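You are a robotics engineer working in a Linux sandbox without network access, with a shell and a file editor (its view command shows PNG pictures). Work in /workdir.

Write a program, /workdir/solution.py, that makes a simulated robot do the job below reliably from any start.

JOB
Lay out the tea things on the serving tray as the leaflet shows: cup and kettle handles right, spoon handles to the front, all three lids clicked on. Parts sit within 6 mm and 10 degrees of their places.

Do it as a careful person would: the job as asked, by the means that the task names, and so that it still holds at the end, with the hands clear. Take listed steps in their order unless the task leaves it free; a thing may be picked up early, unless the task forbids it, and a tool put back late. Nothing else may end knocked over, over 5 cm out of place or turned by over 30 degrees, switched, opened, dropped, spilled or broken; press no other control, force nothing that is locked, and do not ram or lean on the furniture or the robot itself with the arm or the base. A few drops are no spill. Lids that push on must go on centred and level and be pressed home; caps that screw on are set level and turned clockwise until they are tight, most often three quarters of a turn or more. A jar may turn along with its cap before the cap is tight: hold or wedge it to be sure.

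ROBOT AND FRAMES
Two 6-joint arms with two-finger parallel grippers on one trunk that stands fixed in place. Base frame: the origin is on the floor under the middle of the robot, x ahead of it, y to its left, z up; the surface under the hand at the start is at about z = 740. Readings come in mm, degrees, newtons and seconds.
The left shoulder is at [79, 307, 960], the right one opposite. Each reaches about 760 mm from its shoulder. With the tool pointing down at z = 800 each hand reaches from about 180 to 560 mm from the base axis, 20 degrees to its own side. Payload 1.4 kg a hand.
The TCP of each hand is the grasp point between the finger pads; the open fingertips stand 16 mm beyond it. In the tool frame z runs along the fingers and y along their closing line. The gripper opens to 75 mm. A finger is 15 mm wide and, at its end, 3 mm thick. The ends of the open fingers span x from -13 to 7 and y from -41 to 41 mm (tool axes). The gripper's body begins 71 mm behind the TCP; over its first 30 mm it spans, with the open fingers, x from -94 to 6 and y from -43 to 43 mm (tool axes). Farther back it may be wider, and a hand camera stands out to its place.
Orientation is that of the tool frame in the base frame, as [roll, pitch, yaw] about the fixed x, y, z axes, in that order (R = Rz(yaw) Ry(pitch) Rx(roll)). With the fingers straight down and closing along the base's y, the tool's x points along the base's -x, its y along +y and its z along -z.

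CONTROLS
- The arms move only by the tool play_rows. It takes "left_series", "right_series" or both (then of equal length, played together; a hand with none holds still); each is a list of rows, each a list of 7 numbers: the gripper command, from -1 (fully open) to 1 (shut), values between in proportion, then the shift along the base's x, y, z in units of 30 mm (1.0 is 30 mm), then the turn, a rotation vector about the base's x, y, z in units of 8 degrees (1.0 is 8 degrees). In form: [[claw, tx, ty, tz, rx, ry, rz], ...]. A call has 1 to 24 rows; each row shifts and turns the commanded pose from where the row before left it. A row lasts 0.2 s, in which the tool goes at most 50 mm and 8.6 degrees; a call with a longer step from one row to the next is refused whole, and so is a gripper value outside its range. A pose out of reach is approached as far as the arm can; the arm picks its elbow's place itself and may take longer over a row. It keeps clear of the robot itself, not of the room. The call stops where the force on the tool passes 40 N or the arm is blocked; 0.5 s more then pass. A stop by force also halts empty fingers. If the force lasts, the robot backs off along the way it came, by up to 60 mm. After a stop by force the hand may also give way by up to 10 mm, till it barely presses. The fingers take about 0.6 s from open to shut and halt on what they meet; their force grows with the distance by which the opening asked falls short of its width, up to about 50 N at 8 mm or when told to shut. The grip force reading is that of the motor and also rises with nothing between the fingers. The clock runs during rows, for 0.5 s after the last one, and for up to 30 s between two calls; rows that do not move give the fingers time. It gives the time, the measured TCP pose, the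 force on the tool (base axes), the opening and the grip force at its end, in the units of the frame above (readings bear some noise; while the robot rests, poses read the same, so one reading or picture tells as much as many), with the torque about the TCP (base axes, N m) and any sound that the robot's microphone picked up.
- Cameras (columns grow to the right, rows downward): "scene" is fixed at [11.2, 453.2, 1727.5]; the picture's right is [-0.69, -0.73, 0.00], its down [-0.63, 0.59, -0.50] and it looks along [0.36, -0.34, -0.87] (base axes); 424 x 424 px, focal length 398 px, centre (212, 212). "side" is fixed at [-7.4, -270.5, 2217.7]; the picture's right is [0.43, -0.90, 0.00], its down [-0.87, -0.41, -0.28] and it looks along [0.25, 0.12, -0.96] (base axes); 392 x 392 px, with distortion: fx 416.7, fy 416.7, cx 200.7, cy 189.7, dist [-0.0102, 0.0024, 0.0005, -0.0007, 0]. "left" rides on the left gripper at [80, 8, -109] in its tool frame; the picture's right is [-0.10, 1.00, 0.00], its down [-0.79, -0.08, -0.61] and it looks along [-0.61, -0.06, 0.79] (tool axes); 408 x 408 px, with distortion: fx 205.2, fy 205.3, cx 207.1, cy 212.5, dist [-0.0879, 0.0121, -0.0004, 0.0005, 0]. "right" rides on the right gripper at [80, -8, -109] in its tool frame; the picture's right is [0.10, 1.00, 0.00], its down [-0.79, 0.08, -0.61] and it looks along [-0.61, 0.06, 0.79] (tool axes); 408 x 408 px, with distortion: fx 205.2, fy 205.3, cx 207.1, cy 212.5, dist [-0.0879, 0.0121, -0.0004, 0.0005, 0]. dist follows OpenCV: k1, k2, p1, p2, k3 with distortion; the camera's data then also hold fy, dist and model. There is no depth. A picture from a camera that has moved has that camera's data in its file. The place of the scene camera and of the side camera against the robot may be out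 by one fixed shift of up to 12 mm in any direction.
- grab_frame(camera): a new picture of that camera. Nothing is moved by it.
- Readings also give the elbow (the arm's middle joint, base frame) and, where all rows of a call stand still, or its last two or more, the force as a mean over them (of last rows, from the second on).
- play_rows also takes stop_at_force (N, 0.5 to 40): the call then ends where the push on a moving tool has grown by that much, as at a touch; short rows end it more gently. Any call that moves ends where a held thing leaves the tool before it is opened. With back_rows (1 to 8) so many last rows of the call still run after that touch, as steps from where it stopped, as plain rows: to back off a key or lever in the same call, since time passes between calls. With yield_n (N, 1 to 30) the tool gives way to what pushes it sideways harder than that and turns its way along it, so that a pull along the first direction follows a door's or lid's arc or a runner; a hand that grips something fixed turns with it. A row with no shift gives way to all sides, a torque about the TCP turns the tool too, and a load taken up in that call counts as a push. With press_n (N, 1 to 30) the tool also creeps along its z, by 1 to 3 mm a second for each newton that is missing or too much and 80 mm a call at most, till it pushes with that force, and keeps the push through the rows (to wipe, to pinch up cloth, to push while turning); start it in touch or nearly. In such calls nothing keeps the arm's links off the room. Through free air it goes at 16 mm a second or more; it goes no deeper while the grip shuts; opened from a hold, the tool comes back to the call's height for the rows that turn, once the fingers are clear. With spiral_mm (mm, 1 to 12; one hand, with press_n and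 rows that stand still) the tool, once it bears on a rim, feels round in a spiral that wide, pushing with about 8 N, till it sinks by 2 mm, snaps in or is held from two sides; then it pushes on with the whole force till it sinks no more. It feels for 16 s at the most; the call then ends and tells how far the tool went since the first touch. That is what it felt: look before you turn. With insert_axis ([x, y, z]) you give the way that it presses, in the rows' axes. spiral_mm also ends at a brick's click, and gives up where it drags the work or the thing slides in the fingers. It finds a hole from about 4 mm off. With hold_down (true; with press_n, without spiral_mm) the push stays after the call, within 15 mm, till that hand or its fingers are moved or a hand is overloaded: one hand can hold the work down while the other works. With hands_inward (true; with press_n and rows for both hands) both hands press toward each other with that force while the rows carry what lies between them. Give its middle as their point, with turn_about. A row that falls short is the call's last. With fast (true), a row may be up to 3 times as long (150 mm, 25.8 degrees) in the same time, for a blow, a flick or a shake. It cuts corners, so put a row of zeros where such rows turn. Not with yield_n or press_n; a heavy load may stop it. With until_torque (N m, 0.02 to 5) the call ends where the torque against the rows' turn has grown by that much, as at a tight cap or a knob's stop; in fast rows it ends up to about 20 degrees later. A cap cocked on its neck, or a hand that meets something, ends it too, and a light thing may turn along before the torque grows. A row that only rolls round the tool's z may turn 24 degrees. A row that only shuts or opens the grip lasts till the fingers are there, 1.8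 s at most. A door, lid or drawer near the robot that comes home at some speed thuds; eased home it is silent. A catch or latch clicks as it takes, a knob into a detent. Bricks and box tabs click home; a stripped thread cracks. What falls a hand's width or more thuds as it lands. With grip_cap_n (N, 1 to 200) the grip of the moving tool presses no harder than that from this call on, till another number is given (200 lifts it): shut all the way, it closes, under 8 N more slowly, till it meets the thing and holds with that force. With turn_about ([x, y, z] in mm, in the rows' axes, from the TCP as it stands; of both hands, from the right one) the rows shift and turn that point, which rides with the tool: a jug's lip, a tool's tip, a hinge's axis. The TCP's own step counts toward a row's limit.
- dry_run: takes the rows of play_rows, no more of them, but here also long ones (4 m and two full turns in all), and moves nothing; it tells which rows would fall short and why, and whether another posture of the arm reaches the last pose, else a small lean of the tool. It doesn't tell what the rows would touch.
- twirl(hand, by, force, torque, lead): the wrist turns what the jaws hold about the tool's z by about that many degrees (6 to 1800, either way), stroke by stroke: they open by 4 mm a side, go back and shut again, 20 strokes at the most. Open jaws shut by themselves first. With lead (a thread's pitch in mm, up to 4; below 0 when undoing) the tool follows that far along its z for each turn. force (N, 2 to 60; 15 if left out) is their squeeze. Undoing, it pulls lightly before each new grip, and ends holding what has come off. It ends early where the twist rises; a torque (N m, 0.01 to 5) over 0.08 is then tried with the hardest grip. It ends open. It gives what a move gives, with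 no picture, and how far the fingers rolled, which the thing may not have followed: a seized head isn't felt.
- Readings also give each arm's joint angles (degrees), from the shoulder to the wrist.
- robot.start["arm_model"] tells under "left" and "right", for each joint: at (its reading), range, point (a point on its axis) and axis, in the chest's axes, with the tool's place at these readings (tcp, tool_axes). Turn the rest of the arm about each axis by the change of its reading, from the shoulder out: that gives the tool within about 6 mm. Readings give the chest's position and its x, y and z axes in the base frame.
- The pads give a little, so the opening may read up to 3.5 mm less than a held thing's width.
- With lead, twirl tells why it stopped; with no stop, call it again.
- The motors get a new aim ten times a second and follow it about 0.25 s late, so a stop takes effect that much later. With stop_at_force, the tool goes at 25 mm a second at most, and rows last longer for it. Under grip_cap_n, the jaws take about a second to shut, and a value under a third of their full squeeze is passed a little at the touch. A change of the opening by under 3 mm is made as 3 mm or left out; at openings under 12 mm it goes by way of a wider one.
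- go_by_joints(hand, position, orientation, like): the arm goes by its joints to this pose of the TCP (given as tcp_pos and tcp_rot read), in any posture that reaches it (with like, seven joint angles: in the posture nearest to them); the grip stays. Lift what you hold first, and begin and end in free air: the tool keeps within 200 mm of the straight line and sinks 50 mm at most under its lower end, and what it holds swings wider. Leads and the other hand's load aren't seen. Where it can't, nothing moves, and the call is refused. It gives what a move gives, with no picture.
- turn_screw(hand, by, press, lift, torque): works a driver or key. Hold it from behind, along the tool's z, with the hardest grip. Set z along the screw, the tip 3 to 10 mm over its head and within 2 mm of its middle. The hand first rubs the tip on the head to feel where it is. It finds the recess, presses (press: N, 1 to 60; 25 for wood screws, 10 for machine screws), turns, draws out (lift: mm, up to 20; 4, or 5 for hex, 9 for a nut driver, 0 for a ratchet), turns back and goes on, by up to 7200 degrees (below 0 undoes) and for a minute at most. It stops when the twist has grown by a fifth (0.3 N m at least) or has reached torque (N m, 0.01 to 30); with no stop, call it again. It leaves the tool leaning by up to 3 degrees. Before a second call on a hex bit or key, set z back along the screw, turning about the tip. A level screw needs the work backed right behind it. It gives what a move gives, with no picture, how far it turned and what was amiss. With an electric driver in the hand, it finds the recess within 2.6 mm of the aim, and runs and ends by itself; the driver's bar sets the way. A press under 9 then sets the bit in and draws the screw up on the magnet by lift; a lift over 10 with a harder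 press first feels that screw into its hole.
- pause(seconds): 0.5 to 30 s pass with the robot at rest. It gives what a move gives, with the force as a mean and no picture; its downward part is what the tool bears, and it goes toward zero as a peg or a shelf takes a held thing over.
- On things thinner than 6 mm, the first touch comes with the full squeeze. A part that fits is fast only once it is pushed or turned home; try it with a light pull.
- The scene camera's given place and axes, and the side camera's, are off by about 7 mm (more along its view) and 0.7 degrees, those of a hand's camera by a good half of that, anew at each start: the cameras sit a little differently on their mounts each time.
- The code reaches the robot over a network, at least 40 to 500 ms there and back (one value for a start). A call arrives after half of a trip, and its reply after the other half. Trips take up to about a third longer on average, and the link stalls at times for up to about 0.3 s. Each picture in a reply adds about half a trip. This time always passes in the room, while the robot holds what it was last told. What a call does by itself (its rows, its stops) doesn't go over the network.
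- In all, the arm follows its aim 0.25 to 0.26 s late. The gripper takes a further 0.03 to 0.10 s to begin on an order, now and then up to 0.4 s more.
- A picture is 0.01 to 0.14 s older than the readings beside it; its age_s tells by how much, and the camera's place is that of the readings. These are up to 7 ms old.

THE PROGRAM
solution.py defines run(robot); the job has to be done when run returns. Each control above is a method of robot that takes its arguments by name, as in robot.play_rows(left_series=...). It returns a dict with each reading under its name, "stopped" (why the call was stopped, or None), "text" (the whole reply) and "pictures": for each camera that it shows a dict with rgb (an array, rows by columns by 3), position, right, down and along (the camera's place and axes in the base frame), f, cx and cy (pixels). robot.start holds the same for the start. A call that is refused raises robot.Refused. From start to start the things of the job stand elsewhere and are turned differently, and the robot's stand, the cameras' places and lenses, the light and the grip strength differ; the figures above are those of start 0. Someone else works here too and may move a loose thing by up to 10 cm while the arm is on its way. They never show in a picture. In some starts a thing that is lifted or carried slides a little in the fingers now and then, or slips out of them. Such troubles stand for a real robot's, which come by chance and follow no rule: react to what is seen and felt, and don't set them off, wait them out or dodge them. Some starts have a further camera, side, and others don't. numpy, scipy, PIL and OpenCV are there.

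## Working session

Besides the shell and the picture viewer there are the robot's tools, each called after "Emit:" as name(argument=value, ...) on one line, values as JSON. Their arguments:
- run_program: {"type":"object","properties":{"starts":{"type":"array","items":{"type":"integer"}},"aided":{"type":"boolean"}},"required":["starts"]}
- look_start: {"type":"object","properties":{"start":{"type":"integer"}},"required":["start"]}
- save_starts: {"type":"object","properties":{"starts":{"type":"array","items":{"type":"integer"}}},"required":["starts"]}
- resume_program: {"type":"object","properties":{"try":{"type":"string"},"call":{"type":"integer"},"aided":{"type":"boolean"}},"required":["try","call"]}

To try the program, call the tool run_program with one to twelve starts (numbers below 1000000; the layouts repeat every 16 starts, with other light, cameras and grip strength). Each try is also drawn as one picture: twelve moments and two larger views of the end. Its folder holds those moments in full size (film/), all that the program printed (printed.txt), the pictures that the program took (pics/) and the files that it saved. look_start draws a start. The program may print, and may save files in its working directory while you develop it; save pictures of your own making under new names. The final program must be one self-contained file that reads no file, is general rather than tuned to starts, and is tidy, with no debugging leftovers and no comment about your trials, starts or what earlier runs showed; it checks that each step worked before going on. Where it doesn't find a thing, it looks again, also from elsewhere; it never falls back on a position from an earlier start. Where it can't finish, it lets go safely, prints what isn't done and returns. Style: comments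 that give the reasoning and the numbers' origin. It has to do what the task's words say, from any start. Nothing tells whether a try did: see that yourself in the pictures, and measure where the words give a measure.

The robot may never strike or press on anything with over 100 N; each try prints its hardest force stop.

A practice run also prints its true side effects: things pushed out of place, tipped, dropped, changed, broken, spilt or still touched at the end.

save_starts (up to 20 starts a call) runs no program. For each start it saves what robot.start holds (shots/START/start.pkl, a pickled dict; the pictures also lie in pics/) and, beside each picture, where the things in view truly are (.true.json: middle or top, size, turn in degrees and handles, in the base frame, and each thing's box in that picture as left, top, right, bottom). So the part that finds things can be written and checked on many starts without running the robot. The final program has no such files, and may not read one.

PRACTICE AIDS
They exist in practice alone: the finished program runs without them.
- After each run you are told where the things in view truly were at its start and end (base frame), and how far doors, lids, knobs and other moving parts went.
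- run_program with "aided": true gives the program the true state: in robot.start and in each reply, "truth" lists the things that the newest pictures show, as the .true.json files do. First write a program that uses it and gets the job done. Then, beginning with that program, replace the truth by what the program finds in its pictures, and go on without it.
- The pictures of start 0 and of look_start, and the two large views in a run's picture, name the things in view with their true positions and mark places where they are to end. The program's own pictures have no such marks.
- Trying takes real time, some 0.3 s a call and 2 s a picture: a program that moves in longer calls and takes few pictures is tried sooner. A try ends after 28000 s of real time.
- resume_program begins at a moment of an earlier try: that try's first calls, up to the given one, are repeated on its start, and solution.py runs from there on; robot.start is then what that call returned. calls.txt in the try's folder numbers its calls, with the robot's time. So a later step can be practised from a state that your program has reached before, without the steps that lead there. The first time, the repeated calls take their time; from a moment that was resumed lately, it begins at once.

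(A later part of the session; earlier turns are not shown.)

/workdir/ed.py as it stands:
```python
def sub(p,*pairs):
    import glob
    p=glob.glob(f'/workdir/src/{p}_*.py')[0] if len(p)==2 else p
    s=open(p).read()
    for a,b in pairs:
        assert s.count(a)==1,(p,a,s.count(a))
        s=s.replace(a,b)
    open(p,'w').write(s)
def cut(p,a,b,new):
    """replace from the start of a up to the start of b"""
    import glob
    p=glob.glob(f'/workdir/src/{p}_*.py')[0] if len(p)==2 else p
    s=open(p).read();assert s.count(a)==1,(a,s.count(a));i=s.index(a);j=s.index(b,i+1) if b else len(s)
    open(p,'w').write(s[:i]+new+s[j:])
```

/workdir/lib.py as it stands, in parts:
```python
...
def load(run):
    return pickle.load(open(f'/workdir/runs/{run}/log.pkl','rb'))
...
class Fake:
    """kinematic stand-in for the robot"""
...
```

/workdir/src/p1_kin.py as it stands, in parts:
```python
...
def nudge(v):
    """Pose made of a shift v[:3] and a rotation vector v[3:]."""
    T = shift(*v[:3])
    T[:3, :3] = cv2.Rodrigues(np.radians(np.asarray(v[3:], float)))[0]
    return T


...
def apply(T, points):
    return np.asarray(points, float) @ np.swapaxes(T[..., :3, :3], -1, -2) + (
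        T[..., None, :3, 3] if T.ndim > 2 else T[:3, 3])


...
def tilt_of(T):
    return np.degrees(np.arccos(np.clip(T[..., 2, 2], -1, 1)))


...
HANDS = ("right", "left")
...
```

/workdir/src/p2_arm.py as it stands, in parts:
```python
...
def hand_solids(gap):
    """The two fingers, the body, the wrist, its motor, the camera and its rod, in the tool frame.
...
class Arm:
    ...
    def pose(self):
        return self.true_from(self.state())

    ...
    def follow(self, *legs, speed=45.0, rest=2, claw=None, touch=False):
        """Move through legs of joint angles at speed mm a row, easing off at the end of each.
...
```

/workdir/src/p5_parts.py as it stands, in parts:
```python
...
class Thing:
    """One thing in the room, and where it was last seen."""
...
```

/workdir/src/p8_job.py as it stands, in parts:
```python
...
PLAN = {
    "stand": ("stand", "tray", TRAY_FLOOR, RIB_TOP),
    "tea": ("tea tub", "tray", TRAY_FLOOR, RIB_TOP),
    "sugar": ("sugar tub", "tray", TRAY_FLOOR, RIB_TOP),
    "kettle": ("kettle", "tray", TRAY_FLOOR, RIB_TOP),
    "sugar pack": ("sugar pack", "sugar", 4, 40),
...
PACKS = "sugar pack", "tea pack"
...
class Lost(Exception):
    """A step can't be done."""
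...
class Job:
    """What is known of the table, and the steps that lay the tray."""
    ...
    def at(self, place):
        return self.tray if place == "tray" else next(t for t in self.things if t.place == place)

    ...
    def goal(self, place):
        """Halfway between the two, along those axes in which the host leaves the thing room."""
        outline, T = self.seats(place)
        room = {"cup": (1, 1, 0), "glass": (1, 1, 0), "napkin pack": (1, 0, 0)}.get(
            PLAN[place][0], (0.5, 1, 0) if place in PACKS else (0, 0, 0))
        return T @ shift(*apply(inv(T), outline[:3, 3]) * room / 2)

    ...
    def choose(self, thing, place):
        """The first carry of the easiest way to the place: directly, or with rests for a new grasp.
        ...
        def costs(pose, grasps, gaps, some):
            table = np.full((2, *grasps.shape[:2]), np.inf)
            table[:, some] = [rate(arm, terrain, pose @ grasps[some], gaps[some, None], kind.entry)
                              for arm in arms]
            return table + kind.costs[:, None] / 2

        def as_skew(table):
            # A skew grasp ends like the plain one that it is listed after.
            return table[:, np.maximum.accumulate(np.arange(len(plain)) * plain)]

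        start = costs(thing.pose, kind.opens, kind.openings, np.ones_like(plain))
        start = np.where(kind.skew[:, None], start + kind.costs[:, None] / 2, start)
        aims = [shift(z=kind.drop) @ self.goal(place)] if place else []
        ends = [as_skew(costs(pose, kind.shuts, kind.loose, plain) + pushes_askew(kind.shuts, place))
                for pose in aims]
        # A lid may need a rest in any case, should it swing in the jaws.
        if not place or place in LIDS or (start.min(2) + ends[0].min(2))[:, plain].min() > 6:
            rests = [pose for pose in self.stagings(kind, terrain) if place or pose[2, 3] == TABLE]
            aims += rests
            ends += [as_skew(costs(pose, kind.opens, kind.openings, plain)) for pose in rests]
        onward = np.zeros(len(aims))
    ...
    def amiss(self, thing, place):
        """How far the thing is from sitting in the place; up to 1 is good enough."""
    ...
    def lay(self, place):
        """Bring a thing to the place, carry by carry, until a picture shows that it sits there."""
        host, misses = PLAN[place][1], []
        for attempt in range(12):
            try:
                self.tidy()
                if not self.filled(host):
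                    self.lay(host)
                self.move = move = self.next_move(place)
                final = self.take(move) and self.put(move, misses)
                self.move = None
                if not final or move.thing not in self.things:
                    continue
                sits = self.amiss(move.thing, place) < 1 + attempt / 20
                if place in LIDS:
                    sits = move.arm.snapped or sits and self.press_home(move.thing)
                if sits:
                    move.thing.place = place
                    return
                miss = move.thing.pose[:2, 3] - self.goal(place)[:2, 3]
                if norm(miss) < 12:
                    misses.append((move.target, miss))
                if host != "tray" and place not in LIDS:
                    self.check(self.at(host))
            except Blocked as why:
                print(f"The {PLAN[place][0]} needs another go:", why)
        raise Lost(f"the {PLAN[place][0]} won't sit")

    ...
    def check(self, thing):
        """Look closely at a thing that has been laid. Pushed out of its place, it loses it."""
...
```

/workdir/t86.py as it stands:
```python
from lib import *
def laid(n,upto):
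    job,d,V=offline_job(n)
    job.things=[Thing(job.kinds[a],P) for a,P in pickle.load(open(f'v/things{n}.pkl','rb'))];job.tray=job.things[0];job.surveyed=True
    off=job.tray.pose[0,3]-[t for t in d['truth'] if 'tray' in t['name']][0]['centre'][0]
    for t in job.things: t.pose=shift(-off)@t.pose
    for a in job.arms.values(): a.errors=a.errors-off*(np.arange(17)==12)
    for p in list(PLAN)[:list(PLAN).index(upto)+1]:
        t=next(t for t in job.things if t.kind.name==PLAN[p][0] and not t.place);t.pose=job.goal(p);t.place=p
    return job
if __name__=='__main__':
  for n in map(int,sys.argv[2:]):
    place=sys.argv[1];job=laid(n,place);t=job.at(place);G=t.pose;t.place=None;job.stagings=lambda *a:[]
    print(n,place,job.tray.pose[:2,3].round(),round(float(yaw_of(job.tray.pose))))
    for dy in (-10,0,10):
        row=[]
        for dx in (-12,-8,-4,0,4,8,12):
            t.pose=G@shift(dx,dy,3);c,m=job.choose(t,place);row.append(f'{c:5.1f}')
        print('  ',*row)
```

```bash
cd /workdir; for s in 1009 999 988 984 1002 1003; do echo "== $s"; sed -n '/SUGAR PACK/,$p' runs/049_start$s/log.txt | grep -E "FORCED|take|stands|blocked|LOOK FOR| = |CHECK|!!|high|PACK |grip 0|in_hand|FAILED|confirm" | cut -c1-150 | head -48; done
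```

```text
== 1009
[141 252s] SUGAR PACK cpu 31
[141 252s]   take sugar pack at [744.0, -196.0, 740.0] right tilt 46 at [712, -193, 778] open 62 skew False
[150 268s]    grip 0 gap 39.4 F 16 moved [-0.7, 0.7, -1.4]
[152 270s]    in_hand v50 d=[0.1, 0.3, 1.0, 0.2, 0.1, -0.8] s=0.62/0.64 gap 39.4 lean 0
[155 277s]    in_hand v51 d=[-0.1, 0.0, 0.0, -0.1, -0.2, 0.0] s=0.72/0.74 gap 39.4 lean 0
[155 277s]    FORCED (5, 8)
[167 291s]    high 12.9
[172 298s]    PACK [('sugar sachet pack', [400.0, 22.0, 789.0], 42, 86.0)] [398.0, 20.0, 789.0] 41
[172 298s]    stands [12.9, 1.1, 25.6, -0.3, -40.4, -1.0]
[172 298s]   CHECK sugar
[178 310s]   take sugar pack at [399.0, 31.0, 777.0] right tilt 56 at [396, 1, 803] open 75 skew False
[193 334s]    grip 0 gap 63.2 F 13 moved [0.1, -0.3, -0.3]
[195 336s]    in_hand v58 d=[-0.1, 0.5, 0.1, 0.6, 0.0, -0.1] s=0.67/0.70 gap 63.2 lean 41
[197 340s]    in_hand v59 d=[-0.1, 0.0, -0.1, 0.1, 0.0, -0.1] s=0.48/0.50 gap 63.2 lean 1
[203 348s]    high 0.3
[208 356s]    PACK [('sugar sachet pack', [401.0, 20.0, 767.0], 0, 86.0)] [399.0, 18.0, 768.0] 1
[208 356s]    stands [-0.1, 0.3, 0.8, -0.4, 0.6, 0.1]
[208 356s]  = sugar pack TRUE [0.7, 1.9] yaw 0.0 z [10.0, 43.0] tilt 0
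[208 356s] TEA PACK cpu 37
[208 356s]   take tea pack at [613.0, -173.0, 740.0] right tilt 38 at [609, -178, 779] open 75 skew False
[218 370s]    grip 0 gap 63.0 F 10 moved [1.3, 0.3, 0.3]
[220 373s]    in_hand v63 d=[-0.2, 0.4, 0.6, -0.0, 0.0, -0.7] s=0.61/0.61 gap 63.0 lean 0
[222 377s]    in_hand v64 d=[-0.0, -0.0, 0.0, 0.1, 0.0, -0.0] s=0.51/0.52 gap 63.0 lean 0
[222 377s]    FORCED (0, -9)
[229 386s]    high 14.5
[234 393s]    PACK [('tea bag pack', [414.0, 99.0, 783.0], 39, -94.0)] [413.0, 96.0, 784.0] 38
[234 393s]    stands [1.0, -17.8, 20.0, -38.0, -0.4, 0.3]
[234 393s]   CHECK tea
[240 405s]   take tea pack at [423.0, 95.0, 771.0] left tilt 38 at [397, 97, 800] open 62 skew False
[248 418s]    grip 0 gap 51.1 F 15 moved [0.6, 0.7, -0.4]
[248 418s]    blocked: the jaws missed it
[250 422s]   LOOK FOR tea pack
[257 434s]   take tea pack at [422.0, 97.0, 768.0] left tilt 53 at [394, 99, 796] open 62 skew False
[267 452s]    grip 0 gap 51.1 F 13 moved [1.2, -0.8, 0.8]
[267 452s]    blocked: the jaws missed it
[269 456s]   LOOK FOR tea pack
[276 468s]   take tea pack at [422.0, 98.0, 766.0] right tilt 53 at [394, 100, 795] open 62 skew False
[284 482s]    grip 0 gap 51.1 F 10 moved [0.2, -2.4, -0.2]
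[284 482s]    blocked: the jaws missed it
[286 486s]   LOOK FOR tea pack
[294 502s]   take tea pack at [422.0, 97.0, 767.0] left tilt 38 at [396, 99, 796] open 62 skew False
[303 519s]    grip 0 gap 51.1 F 13 moved [0.0, -0.3, -0.1]
[303 519s]    blocked: the jaws missed it
[305 523s]   LOOK FOR tea pack
[312 535s]   take tea pack at [422.0, 98.0, 767.0] left tilt 18 at [396, 100, 800] open 62 skew False
[320 552s]    grip 0 gap 51.1 F 13 moved [0.1, -0.1, -0.3]
[320 552s]    blocked: the jaws missed it
[322 556s]   LOOK FOR tea pack
== 999
[147 304s] SUGAR PACK cpu 31
[147 304s]   take sugar pack at [579.0, -157.0, 740.0] right tilt 38 at [578, -165, 779] open 62 skew False
[160 327s]    grip 0 gap 39.3 F 10 moved [0.5, 0.5, -0.1]
[162 330s]    in_hand v54 d=[-0.4, -0.7, -0.0, -0.0, -0.0, 0.0] s=0.65/0.66 gap 39.3 lean 0
[164 336s]    in_hand v55 d=[-0.2, 0.0, -0.1, 0.0, -0.1, 0.1] s=0.69/0.70 gap 39.3 lean 1
[164 336s]    FORCED (0, -9)
[171 345s]    high 9.1
[176 353s]    PACK [('sugar sachet pack', [445.0, 20.0, 767.0], 0, -92.0)] [443.0, 20.0, 768.0] 1
[176 353s]    stands [-2.2, -1.6, 0.3, 0.5, 0.4, 0.2]
[176 353s]  = sugar pack TRUE [-2.7, -0.1] yaw -1.0 z [10.0, 43.0] tilt 0
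[176 353s] TEA PACK cpu 33
[176 353s]   take tea pack at [692.0, -185.0, 740.0] right tilt 46 at [684, -185, 778] open 62 skew False
[193 379s]    grip 0 gap 39.0 F 14 moved [1.2, 0.6, 1.2]
[195 381s]    in_hand v59 d=[0.7, -0.1, 0.3, -0.4, 0.0, -0.1] s=0.63/0.64 gap 39.0 lean 0
[197 387s]    in_hand v60 d=[0.0, -0.0, 0.2, -0.0, 0.1, 0.0] s=0.74/0.75 gap 39.0 lean 2
[197 387s]    FORCED (0, -12)
[203 396s]    high -5.2
[209 410s]    PACK [('tea bag pack', [452.0, 90.0, 767.0], 0, -90.0)] [451.0, 90.0, 767.0] 1
[209 410s]    stands [-5.5, -5.9, -0.8, -0.9, -0.6, 0.2]
[209 410s]   CHECK tea
[215 422s]   take tea pack at [451.0, 90.0, 750.0] left tilt 16 at [445, 90, 790] open 62 skew False
[228 444s]    grip 0 gap 51.5 F 15 moved [-0.9, 2.0, -2.7]
[228 444s]    blocked: the jaws missed it
[230 447s]   LOOK FOR tea pack
[237 460s]   take tea pack at [451.0, 91.0, 751.0] left tilt 39 at [443, 91, 790] open 62 skew False
[246 478s]    grip 0 gap 51.6 F 15 moved [-0.1, 1.8, -1.3]
[246 478s]    blocked: the jaws missed it
[248 482s]   LOOK FOR tea pack
[255 495s]   take tea pack at [450.0, 90.0, 752.0] left tilt 1 at [446, 90, 791] open 62 skew False
[269 518s]    grip 0 gap 51.6 F 13 moved [-0.3, 0.2, -0.3]
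[269 518s]    blocked: the jaws missed it
[271 522s]   LOOK FOR tea pack
[278 535s]   take tea pack at [450.0, 90.0, 752.0] right tilt 39 at [443, 90, 791] open 62 skew False
[291 554s]    grip 0 gap 51.6 F 16 moved [1.7, 2.9, 0.9]
[291 554s]    blocked: the jaws missed it
[293 558s]   LOOK FOR tea pack
[301 576s]   take tea pack at [451.0, 89.0, 751.0] left tilt 58 at [442, 89, 787] open 62 skew False
[309 592s]    grip 0 gap 51.6 F 14 moved [-0.3, 0.1, 0.0]
[309 592s]    blocked: the jaws missed it
[311 596s]   LOOK FOR tea pack
[318 609s]   take tea pack at [451.0, 89.0, 752.0] right tilt 29 at [444, 89, 791] open 62 skew False
[329 628s]    grip 0 gap 51.5 F 16 moved [0.3, 0.0, -0.0]
[329 628s]    blocked: the jaws missed it
[331 632s]   LOOK FOR tea pack
[339 648s]   take tea pack at [451.0, 89.0, 751.0] right tilt 58 at [442, 89, 788] open 62 skew False
[352 669s]    grip 0 gap 51.5 F 15 moved [0.6, 1.3, 0.7]
[352 669s]    blocked: the jaws missed it
[354 674s]   LOOK FOR tea pack
== 988
[160 282s] SUGAR PACK cpu 33
[160 282s]   take sugar pack at [669.0, -232.0, 740.0] right tilt 46 at [662, -228, 778] open 62 skew False
[169 296s]    grip 0 gap 39.2 F 14 moved [0.3, -0.3, 0.1]
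[171 298s]    in_hand v54 d=[0.4, -0.1, 0.5, -0.2, -0.2, -1.1] s=0.57/0.61 gap 39.2 lean 0
[173 303s]    in_hand v55 d=[0.0, 0.0, 0.3, -0.0, -0.0, 0.0] s=0.74/0.74 gap 39.2 lean 2
[173 303s]    FORCED (0, 9)
[180 311s]    high 14.5
[185 318s]    PACK [('sugar sachet pack', [456.0, 130.0, 782.0], 35, 96.0)] [456.0, 126.0, 783.0] 35
[185 318s]    stands [0.9, 8.7, 17.8, 34.5, -0.2, 0.6]
[185 318s]   CHECK sugar
[191 330s]   take sugar pack at [447.0, 125.0, 769.0] left tilt 3 at [463, 126, 805] open 62 skew False
[202 346s]    grip 0 gap 38.9 F 13 moved [0.2, 0.6, -0.2]
[204 349s]    in_hand v62 d=[-0.1, -0.4, -0.4, -0.1, 0.1, 0.1] s=0.55/0.56 gap 38.9 lean 35
[206 353s]    in_hand v63 d=[0.2, -0.0, 0.2, 0.1, 0.0, -0.0] s=0.71/0.72 gap 38.9 lean 1
[211 359s]    high -1.5
[216 366s]    PACK [('sugar sachet pack', [461.0, 129.0, 767.0], 0, 96.0)] [460.0, 125.0, 768.0] 0
[216 366s]    stands [-0.8, -3.2, 0.1, -0.2, -0.3, 0.1]
[216 366s]  = sugar pack TRUE [1.5, 5.7] yaw 0.0 z [10.0, 43.0] tilt 0
[216 366s] TEA PACK cpu 37
[216 366s]   take tea pack at [780.0, -225.0, 740.0] right tilt 60 at [755, -246, 776] open 75 skew True
[228 387s]    grip 0 gap 38.7 F 12 moved [-0.1, -1.7, 0.7]
[230 389s]    in_hand v67 d=[3.1, 1.9, 1.7, 0.3, -0.1, 1.9] s=0.69/0.72 gap 38.7 lean 0
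[233 397s]    in_hand v68 d=[0.0, 0.0, 0.1, -0.0, -0.0, 0.0] s=0.67/0.67 gap 38.7 lean 1
[233 397s]    FORCED (-9, 0)
[243 409s]    high 14.5
[248 415s]   LOOK FOR tea pack
[259 435s]   confirm [457.0, 195.0, 751.0] False
[275 465s]   confirm [456.0, 195.0, 750.0] False
[295 501s]   confirm [456.0, 195.0, 750.0] False
[295 501s]    PACK [('tea bag pack', [454.0, 202.0, 770.0], 90, 132.0)] [449.0, 201.0, 767.0] 1
[295 501s]    stands [0.3, -0.4, -0.3, 0.0, 0.1, 0.0]
[486 791s] FAILED tea pack the tea pack is not to be seen
[486 791s]  = tea pack TRUE [6.2, 6.3] yaw 36.0 z [10.0, 50.0] tilt 90
    self.move = move = self.next_move(place)
== 984
[142 264s] SUGAR PACK cpu 31
[142 264s]   take sugar pack at [556.0, -256.0, 740.0] right tilt 15 at [552, -253, 779] open 62 skew False
[157 286s]    grip 0 gap 39.2 F 16 moved [0.3, -0.1, -0.1]
[159 288s]    in_hand v50 d=[0.2, 0.2, -0.0, -0.4, -0.2, 0.0] s=0.68/0.68 gap 39.2 lean 0
[161 292s]    in_hand v51 d=[-0.2, 0.0, -0.0, 0.0, 0.0, 0.1] s=0.64/0.64 gap 39.2 lean 1
[161 292s]    FORCED (8, 0)
[169 303s]    high 10.6
[174 310s]    PACK [('sugar sachet pack', [419.0, -23.0, 789.0], 44, -91.0)] [419.0, -28.0, 788.0] 41
[174 310s]    stands [11.5, 0.9, 24.8, -0.3, -40.1, -0.6]
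[174 310s]   CHECK sugar
[180 324s]   take sugar pack at [419.0, -17.0, 776.0] right tilt 41 at [418, -45, 803] open 75 skew False
[191 344s]    grip 0 gap 63.2 F 14 moved [-0.6, 1.0, -0.2]
[193 347s]    in_hand v58 d=[-0.0, -0.0, -0.3, 1.8, -0.1, -0.7] s=0.56/0.62 gap 63.2 lean 43
[195 351s]    in_hand v59 d=[0.0, 0.0, -0.1, 0.2, 0.0, -0.1] s=0.47/0.50 gap 63.2 lean 0
[206 364s]    high -2.5
[211 372s]    PACK [('sugar sachet pack', [421.0, -24.0, 767.0], 0, -91.0)] [420.0, -28.0, 768.0] 1
[211 372s]    stands [1.2, 0.3, 0.4, -0.1, -0.3, -0.2]
[211 372s]  = sugar pack TRUE [-0.7, 0.9] yaw 0.0 z [10.0, 43.0] tilt 0
[211 372s] TEA PACK cpu 36
[211 372s]   take tea pack at [675.0, -350.0, 741.0] right tilt 38 at [667, -349, 780] open 62 skew False
[225 393s]    grip 0 gap 38.9 F 13 moved [0.0, 0.8, 0.2]
[227 395s]    in_hand v63 d=[0.8, 0.0, 0.1, -0.1, 0.5, -0.3] s=0.62/0.62 gap 38.9 lean 1
[229 400s]    in_hand v64 d=[0.0, -0.0, 0.1, -0.1, -0.1, 0.1] s=0.64/0.64 gap 38.9 lean 1
[229 400s]    FORCED (5, 8)
[239 413s]    high 11.8
[244 420s]    PACK [('tea bag pack', [425.0, 52.0, 767.0], 0, -91.0)] [424.0, 47.0, 768.0] 0
[244 420s]    stands [2.3, 2.4, 0.5, 0.2, 0.3, -0.2]
[244 420s]  = tea pack TRUE [1.2, 3.6] yaw 0.0 z [10.0, 43.0] tilt 0
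== 1002
[144 307s] SUGAR PACK cpu 34
[144 307s]   take sugar pack at [709.0, -424.0, 740.0] right tilt 52 at [701, -426, 777] open 75 skew False
[153 323s]    grip 0 gap 63.4 F 12 moved [0.3, -0.3, -0.1]
[155 326s]    in_hand v52 d=[-0.1, 0.7, 0.4, 0.6, -0.4, -2.4] s=0.47/0.60 gap 63.4 lean 1
[158 333s]    in_hand v53 d=[-0.2, 0.6, -0.2, -4.0, -1.3, -0.6] s=0.41/0.64 gap 63.4 lean 4
[158 333s]    FORCED (-9, 0)
[165 344s]    high 11.6
[170 352s]    PACK [('sugar sachet pack', [402.0, -9.0, 767.0], 0, 93.0)] [400.0, -7.0, 768.0] 0
[170 352s]    stands [4.2, -1.8, 0.4, -0.4, -0.2, -4.4]
[170 352s]  = sugar pack TRUE [-2.3, 4.1] yaw -2.0 z [10.0, 43.0] tilt 0
[170 352s] TEA PACK cpu 35
[170 352s]   take tea pack at [525.0, -358.0, 740.0] right tilt 15 at [520, -358, 780] open 62 skew False
[178 368s]    grip 0 gap 39.4 F 9 moved [-0.7, 1.3, -3.5]
[180 371s]    in_hand v57 d=[0.7, 1.2, -0.1, -0.2, -0.3, -0.5] s=0.68/0.69 gap 39.4 lean 0
[182 376s]    in_hand v58 d=[0.1, 0.2, -5.8, 0.5, 0.1, -0.2] s=0.42/0.65 gap 39.0 lean 1
[184 379s]    in_hand v59 d=[0.0, 0.0, -0.0, 0.0, 0.0, -0.0] s=0.64/0.64 gap 39.0 lean 1
[184 379s]    FORCED (0, 12)
[190 388s]    high 5.4
[195 397s]    PACK [('tea bag pack', [388.0, 64.0, 783.0], 37, 95.0)] [386.0, 65.0, 784.0] 36
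[195 397s]    stands [-1.1, 14.9, 19.5, 35.5, -0.2, -0.6]
[195 397s]   CHECK tea
[201 410s]   take tea pack at [376.0, 64.0, 771.0] left tilt -8 at [394, 66, 807] open 62 skew False
[210 429s]    grip 0 gap 39.0 F 14 moved [-0.5, 1.6, -3.6]
[212 431s]    in_hand v66 d=[0.0, -0.4, -0.8, 0.5, 0.5, 0.7] s=0.55/0.59 gap 39.0 lean 36
[214 436s]    in_hand v67 d=[0.3, -0.0, -0.1, 0.0, 0.1, -0.1] s=0.63/0.71 gap 39.0 lean 2
[217 441s]    high -1.1
[222 449s]    PACK [('tea bag pack', [392.0, 63.0, 767.0], 0, 94.0)] [390.0, 65.0, 769.0] 0
[222 449s]    stands [-1.7, 0.8, 1.0, -1.0, -0.2, -0.3]
[222 449s]  = tea pack TRUE [3.1, 0.4] yaw -1.0 z [10.0, 43.0] tilt 0
== 1003
[132 235s] SUGAR PACK cpu 33
[132 235s]   take sugar pack at [686.0, -257.0, 740.0] right tilt 46 at [679, -261, 778] open 62 skew False
[144 253s]    grip 0 gap 39.4 F 9 moved [-0.0, 1.3, 0.1]
[146 255s]    in_hand v50 d=[0.6, -0.0, 1.0, -0.2, -0.6, 3.1] s=0.69/0.69 gap 39.4 lean 1
[148 260s]    in_hand v51 d=[-0.1, -0.0, 0.1, -0.0, 0.1, 0.0] s=0.74/0.75 gap 39.4 lean 1
[148 260s]    FORCED (0, 12)
[155 268s]    high 5.9
[160 274s]    PACK [('sugar sachet pack', [426.0, 28.0, 767.0], 0, 89.0)] [425.0, 27.0, 768.0] 0
[160 274s]    stands [1.3, -1.1, 0.4, -0.5, 0.2, 0.2]
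[160 274s]  = sugar pack TRUE [-0.8, 2.9] yaw 0.0 z [10.0, 43.0] tilt 0
[160 274s] TEA PACK cpu 35
[160 274s]   take tea pack at [445.0, -236.0, 740.0] right tilt 28 at [445, -242, 780] open 62 skew False
[168 288s]    grip 0 gap 39.0 F 13 moved [-0.8, 0.1, -1.4]
[170 291s]    in_hand v55 d=[0.9, 0.5, -0.3, 0.9, -0.6, 0.7] s=0.70/0.70 gap 39.0 lean 1
[173 297s]    in_hand v56 d=[0.1, -0.0, 0.0, -0.0, 0.1, -0.0] s=0.66/0.66 gap 39.0 lean 0
[173 297s]    FORCED (8, 0)
[180 306s]    high 14.8
[185 313s]    PACK [('tea bag pack', [429.0, 102.0, 767.0], 0, 89.0)] [427.0, 102.0, 768.0] 1
[185 313s]    stands [2.6, 2.7, 0.6, 0.6, -0.1, 0.7]
[185 313s]  = tea pack TRUE [3.2, 4.6] yaw 0.0 z [10.0, 43.0] tilt 0
```

```bash
cd /workdir && cat src/p7_plan.py | sed -n 1,120p
```

```text
# ----------------------------------------------------------------------------------------------
# Room to move: everything stands on the table, so a map of heights tells what is in the way
# ----------------------------------------------------------------------------------------------

MAP_ORIGIN, MAP_CELL, MAP_SIZE = np.array([40.0, -800.0]), 2.0, (470, 820)
MARGINS = np.array([1, 3, 5, 8, 12, 17, 24], np.float32)


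def hand_points():
    """Points on the shut gripper, the side that each opens to, and the clearance it needs."""
    points, sides = [], []
    for k, rings in enumerate(hand_solids(0)):
        middles = np.broadcast_to(rings.mean(1, keepdims=True), rings.shape)
        skin = Shape(loft([middles[0], *rings, middles[-1]], BLACK)).surface(8 if k < 2 else 14)
        points.append(np.r_[skin, rings.reshape(-1, 3)])
        sides += [(1, -1)[k] if k < 2 else 0] * len(points[-1])
    points = np.concatenate(points).astype(np.float32)
    return points, np.array(sides, np.float32), np.minimum(0.4 + 0.035 * (16 - points[:, 2]), 4.5)


HAND_POINTS, HAND_SIDES, HAND_NEEDS = hand_points()
# The fifth joint's motor, a drum that stands out from the wrist, in the frame of the fourth link.
MOTOR_POINTS = np.array([(x, *point) for x, radius in ((38, 37), (64, 37), (90, 37), (90, 18))
                         for point in circle(12) * radius - (0, WRIST)])


class Terrain:
    def __init__(self, things, unknown=None):
        """unknown: a function that marks the cells where nothing has been looked at yet."""
        x, y = (MAP_ORIGIN + MAP_CELL * np.stack(np.indices(MAP_SIZE), -1)).transpose(2, 0, 1)
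        height = np.full(MAP_SIZE, TABLE, np.float32)
        if unknown:
            # Nothing is taller than the kettle, but for the leaflet at the back.
            height[unknown(x, y)] = TABLE + 140
            height = np.maximum(height, np.minimum(TABLE + (x - 580) * 1.73, TABLE + 260)).astype(np.float32)
        for thing in things:
            points = apply(thing.pose, thing.kind.skin)
            np.maximum.at(height, self.cells(points), points[:, 2].astype(np.float32))
            if thing.kind.name == "basket":
                # The room's wall runs along the far side of the basket.
                height[y > thing.pose[1, 3] + 150] = 1400
        self.top = height
        # The highest thing within each of the margins.
        self.near = np.stack([cv2.dilate(height, cv2.getStructuringElement(
            cv2.MORPH_ELLIPSE, (2 * int(r / MAP_CELL) + 1,) * 2)) for r in MARGINS], -1)

    @staticmethod
    def cells(points):
        return tuple(np.clip((points[..., k] - MAP_ORIGIN[k]) / MAP_CELL + 0.5, 0, MAP_SIZE[k] - 1)
                     .astype(np.int32) for k in (0, 1))

    def clearance(self, points):
        """About how far the points are from anything, up to the widest margin."""
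        i, j = self.cells(points)
        out = np.full(i.shape, MARGINS[-1])
        close = points[..., 2] - self.near[i, j, -1] < MARGINS[-1]
        above = points[close][:, 2:] - self.near[i[close], j[close]]
        out[close] = np.maximum(above, np.r_[-99, MARGINS[:-1]]).min(1)
        close = points[..., 0] < BOARD_FRONT + MARGINS[-1]
        out[close] = np.minimum(out[close], off_robot(points[close]))
        return out

    def room(self, arm, q, gaps):
        """For each posture: the least clearance beyond what is needed, and the same without the
        fingertips, which have to go close."""
        def hand(T, some=slice(None)):
            return apply(T, HAND_POINTS) + HAND_SIDES[:, None] * (T[:, :3, 1] * half[some])[:, None]

        F, half = links(arm.hand, q), np.broadcast_to(gaps, len(q))[:, None] / 2
        points = hand(arm.true(q))
        slack = self.clearance(points) - HAND_NEEDS
        # The robot also keeps its hand off itself, but goes by its commands.
        close = points[..., 0].min(1) < BOARD_FRONT + 50
        slack[close] = np.minimum(slack[close], off_robot(hand(F[6][close], close)) - 6)
        # The forearm and wrist, as a chain of balls of 45 mm radius.
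        joints = np.stack([F[4], F[3], 0.7 * F[3] + 0.3 * F[2]], 1)[..., :3, 3]
        balls = joints[:, :, None] + [(0, 0, -45), (30, 0, -30), (-30, 0, -30), (0, 30, -30), (0, -30, -30)]
        limb = np.concatenate([balls.reshape(len(q), -1, 3), apply(F[3], MOTOR_POINTS)], 1)
        forearm = np.where(limb[..., 0] > 200, self.clearance(limb), 99).min(1) - 7
        return (np.minimum(slack.min(1), forearm),
                np.minimum(slack[:, HAND_POINTS[:, 2] < -25].min(1), forearm))


def rate(arm, terrain, poses, gaps, entry=0.0, lack=2.5):
    """What speaks against each pose as one to take or leave a thing in; inf if it can't be done.

    The hand comes from above, and for the last entry mm from the side. The fingertips may lack
    so many mm of their clearance, at a cost."""
    shape = poses.shape[:-2]
    poses, gaps = poses.reshape(-1, 4, 4), np.broadcast_to(gaps, shape).ravel()
    cost = np.full(len(poses), np.inf)
    can = np.flatnonzero(leeway(inverse(arm.hand, poses)) > 0)
    q, above = arm.solve(poses[can]), arm.solve(shift(z=45) @ backed(poses[can], entry))
    keep = (leeway(q) > 4) & (leeway(above) > 3)
    can, q = can[keep], q[keep]
    for first in range(0, len(can), 400):
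        some, at = can[first:first + 400], q[first:first + 400]
        tight, wide = terrain.room(arm, at, gaps[some])
        if entry:
            tight, wide = np.minimum((tight, wide), terrain.room(
                arm, np.nan_to_num(arm.solve(backed(poses[some], entry))), gaps[some]))
        cost[some] = np.where((tight > -lack) & (wide > -2.5),
                              5 / (1.5 + wide.clip(0)) - 50 / lack ** 2 * tight.clip(None, 0) + 6 / leeway(at)
                              + (28 / (at[:, 2] - Q_MIN[2])) ** 2 + (at[:, 4] / 70) ** 2, np.inf)
        for bad in arm.troubles:
            cost[some] += 4 * np.exp(-(norm(at - bad) / 25) ** 2)
    return cost.reshape(shape)


def line(arm, start, end, step=20.0):
    """Joint angles that lead the tool straight from one true pose to another."""
    off = between(start, end)
    count = int(max(norm(off[:3]), 4 * norm(off[3:])) / step) + 1
    poses = np.array([nudge(off * k / count) for k in range(1, count + 1)])
    poses[:, :3, :3], poses[:, :3, 3] = poses[:, :3, :3] @ start[:3, :3], poses[:, :3, 3] + start[:3, 3]
    return arm.solve(poses)
```

```bash
cd /workdir && cat > e92.py <<'EOF'
from ed import *
sub('p8',
('''        start = np.where(kind.skew[:, None], start + kind.costs[:, None] / 2, start)
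''','''        if tilt_of(thing.pose) > 15:
            # The jaws have to shut above the edge that it leans on, or they would grip that too.
            start = np.maximum(start, costs(thing.pose, kind.shuts, kind.widths, np.ones_like(plain)).clip(0, 40))
        start = np.where(kind.skew[:, None], start + kind.costs[:, None] / 2, start)
'''),
('''        host, misses = PLAN[place][1], []
''','''        (name, host, _, _), misses = PLAN[place], []
'''),
('''                    self.lay(host)
                self.move''','''                    self.lay(host)
                for thing in self.things:
                    if place in PACKS and thing.kind.name == name and self.amiss(thing, place) < 1:
                        # It has got into its tub after all, where no finger can follow.
                        thing.place = place
                        return
                self.move'''),
('''print(f"The {PLAN[place][0]} needs another go:", why)
        raise Lost(f"the {PLAN[place][0]} won't sit")''','''print(f"The {name} needs another go:", why)
        raise Lost(f"the {name} won't sit")'''),
)
EOF
python3 e92.py; cat t87.py; cat > t92.py <<'EOF'
from lib import *
job=Job(Fake());K=job.kinds
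st=pickle.loads(pickle.load(open('runs/049_start1009/check.pkl','rb'))['tea pack'])
job.things=[]
for a,P,pl in st['things']: job.things.append(Thing(K[a],P));job.things[-1].place=pl
job.tray=job.things[0];job.surveyed=True
for h in HANDS: job.arms[h].errors=st['arms'][h]['errors']
pack=next(t for t in job.things if t.kind.name=='tea pack');G=job.goal('tea pack')
for d in ([1,-17.8,20,-38,0,0],[1,17.8,20,38,0,0],[1,8.7,17.8,34.5,0,0],[1,-8.7,17.8,-34.5,0,0],[12.9,1,25.6,0,-40,0],[-12.9,1,25.6,0,40,0]):
    pack.pose=G@nudge(d);t0=time.time();c,m=job.choose(pack,'tea pack')
    if m is None: print(d,'none');continue
    H=pack.pose@m.open;tips=apply(H,hand_solids(m.width)[0][0])[:,2].min()-job.at('tea').pose[2,3]-40
    print(d,round(c,1),m.arm.hand,m.width,apply(m.open,(-3,0,8)).round(),'tips over rim',tips.round(1),round(time.time()-t0,1))
EOF
OMP_NUM_THREADS=1 timeout 100 python3 t92.py
```

```text
from t86 import *
def fresh(n):
    job,d,V=offline_job(n)
    job.things=[Thing(job.kinds[a],P) for a,P in pickle.load(open(f'v/things{n}.pkl','rb'))];job.tray=job.things[0];job.surveyed=True
    off=job.tray.pose[0,3]-[t for t in d['truth'] if 'tray' in t['name']][0]['centre'][0]
    for t in job.things: t.pose=shift(-off)@t.pose
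    for a in job.arms.values(): a.errors=a.errors-off*(np.arange(17)==12)
    return job
def tell(m,G=None):
    G=m.shut;p=apply(G,(-3,0,8));return f"{m.kind.name} pad {p.round(0).tolist()} tilt {np.degrees(np.arccos(-G[2,2])):.0f} skew {wrap(yaw_of(m.open)-yaw_of(m.shut)):.0f} along {apply(G,(0,0,10))[:2].round(0)-G[:2,3].round(0)} open {m.opening:.0f} elbow {m.arm.solve(m.target)[2]:.0f} q5 {m.arm.solve(m.target)[4]:.0f}"
if __name__=='__main__':
  for n in map(int,sys.argv[2:]):
    job=fresh(n);t=[t for t in job.things if t.kind.name==PLAN[sys.argv[1]][0]][0]
    c,m=job.choose(t,sys.argv[1]);v=t.pose[:2,3]-BASE['right'][:2]
    print(n,t.pose[:2,3].round(),f'r {norm(v):.0f} rel {wrap(yaw_of(t.pose)-np.degrees(np.arctan2(v[1],v[0])),180):.0f} cost {c:.1f}',tell(m) if m else '')
[1, -17.8, 20, -38, 0, 0] 7.5 left 39.5 [-0.  0. 34.] tips over rim 2.7 1.3
[1, 17.8, 20, 38, 0, 0] 2.3 left 39.5 [ 0.  0. 35.] tips over rim 3.2 0.1
[1, 8.7, 17.8, 34.5, 0, 0] 2.2 left 39.5 [ 0.  0. 34.] tips over rim 0.9 0.1
[1, -8.7, 17.8, -34.5, 0, 0] 7.6 left 39.5 [-0.  0. 34.] tips over rim 2.1 1.3
[12.9, 1, 25.6, 0, -40, 0] 3.1 left 64.0 [ 0. -0. 34.] tips over rim 5.9 0.1
[-12.9, 1, 25.6, 0, 40, 0] 2.5 left 64.0 [ 0.  0. 31.] tips over rim 1.6 0.1
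```

```bash
cd /workdir && (OMP_NUM_THREADS=1 timeout 200 python3 smoke.py 1 8 > s1.txt 2>&1 &) ; NOISE=1 OMP_NUM_THREADS=1 timeout 200 python3 smoke.py 5 12 | tail -8; sleep 5; tail -5 s1.txt; cat src/p[1-8]_*.py > solution.py; cp solution.py sol_050.py; python3 -m pyflakes solution.py 2>&1 | head; awk 'length>120' solution.py | wc -l
```

```text
The sugar lid needs another go: test
The saucer needs another go: test
The sugar lid needs another go: test
5 53s 594 kettle*2, sugar pack*2 [test], sugar lid*2 [test], tea lid LOST the tea lid is out of reach [], right saucer*3, left saucer*3 [test], right spoon*2, tea lid LOST the tea lid is out of reach [], right cup*3, sugar lid*3 [test], undone []
The tea tub needs another go: test
The coaster needs another go: test
The spoon needs another go: test
12 43s 688 tea*2 [test], kettle*2, sugar lid*2, tea lid*5, kettle lid*2, coaster*4 [test], left spoon*2, right spoon*2, right spoon*5 [test], left spoon*2, undone []
1 49s 441 sugar lid*2, tea lid*2, right saucer*3, left saucer*3, left spoon*2, right spoon*2, undone []
8 27s 357 sugar lid*2, right saucer*2, right spoon*2, undone []
python3.13: No module named pyflakes
0
```

```bash
cd /workdir && grep -H FAILED runs/03[89]_*/log.txt runs/045_*/log.txt | cut -c1-160; cat smoke.py | head -70
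```

```text
runs/045_start124/log.txt:[1060 1756s] FAILED glass the glass is not to be seen
runs/045_start124/log.txt:[1314 2160s] FAILED glass the glass is not to be seen
"""smoke.py layouts... : whole job on a kinematic robot with perfect sight; random noise exercises the retries (NOISE=1)"""
from lib import *
import os,traceback
NOISE=float(os.environ.get('NOISE',0));rng=np.random.default_rng(int(os.environ.get('SEED',0)))
class F2(Fake):
    def play_rows(s,**k):
        r=Fake.play_rows(s,**k);h='left' if 'left_series' in k else 'right';c=k[h+'_series'][-1][0];m=JOB.move
        g=(1-c)/2*75
        if c>.9 and m: g=m.width-1
        s.r[h+'_finger_gap']=r[h+'_finger_gap']=g;s.calls+=1;return r
    def dry_run(s,**k): return dict(text='every row is in reach')
    calls=0
def fit(bodies,views,others,spread,frame=None,window=None):
    P=bodies[0][1]
    if NOISE and np.array_equal(spread,SET_DOWN) and rng.random()<.3: P=shift(*rng.normal(0,5,2))@P
    return P,.5,100
def likeness(*a): return 1.
def find(kind,views,middle,*a): return [(1,Thing(kind,stood(*middle,JOB.ground(middle),yaw_of(JOB.move.thing.pose) if JOB.move else 0)))]
import lib;lib.fit=fit;lib.likeness=likeness;lib.find=find
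Arm.commands=lambda s,q,way:np.reshape(q,(-1,6))
Arm.learn=lambda *a,**k:None
Arm.state=lambda s,reading=None:(s.q,0*s.q,s.reading if reading is None else reading)
Arm.give=lambda s,q,push=(0,0,0):jacobian(s.hand,q)[:3].T@np.array(push,float)*1e-5
_p=Arm.press
def press(a):
    _p(a);a.snapped=rng.random()>.5*NOISE;return a.snapped
Arm.press=press
EV=[]
def bi(s,m='own way'): Exception.__init__(s,m);EV.append(m[:18])
Blocked.__init__=bi
_t=Job.take
def take(s,m):
    EV.append(1);r=_t(s,m)
    if NOISE and rng.random()<.1: raise Blocked('test')
    return r
Job.take=take
for n in map(int,sys.argv[1:]):
    job,d,V=offline_job(n);job.robot=F2(n);JOB=job
    for h in HANDS: job.arms[h].robot=job.robot
    job.things=[Thing(job.kinds[a],P) for a,P in pickle.load(open(f'v/things{n}.pkl','rb'))];job.tray=job.things[0];job.surveyed=True
    off=job.tray.pose[0,3]-[t for t in d['truth'] if 'tray' in t['name']][0]['centre'][0]
    for t in job.things: t.pose=shift(-off)@t.pose
    for a in job.arms.values(): a.errors=a.errors-off*(np.arange(17)==12)
    job.park(job.arms['left'],job.terrain());job.park(job.arms['right'],job.terrain());out=[];t0=time.time()
    def lay(place,depth=[0]):
        EV.clear()
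        try: Job.lay(job,place)
        except Lost as e: out.append(f'{place} LOST {e} {EV[:4]}');raise
        if EV!=[1]: out.append(f"{place}*{EV.count(1)}"+''.join(f' [{e}]' for e in EV if e!=1))
    job.lay=lay
    try: job.lay_all();job.finish();out.append(f'undone {[p for p in PLAN if not job.filled(p)]}')
    except Exception: print(traceback.format_exc()[-700:])
    print(n,f'{time.time()-t0:.0f}s',job.robot.calls,', '.join(out),flush=True)
```

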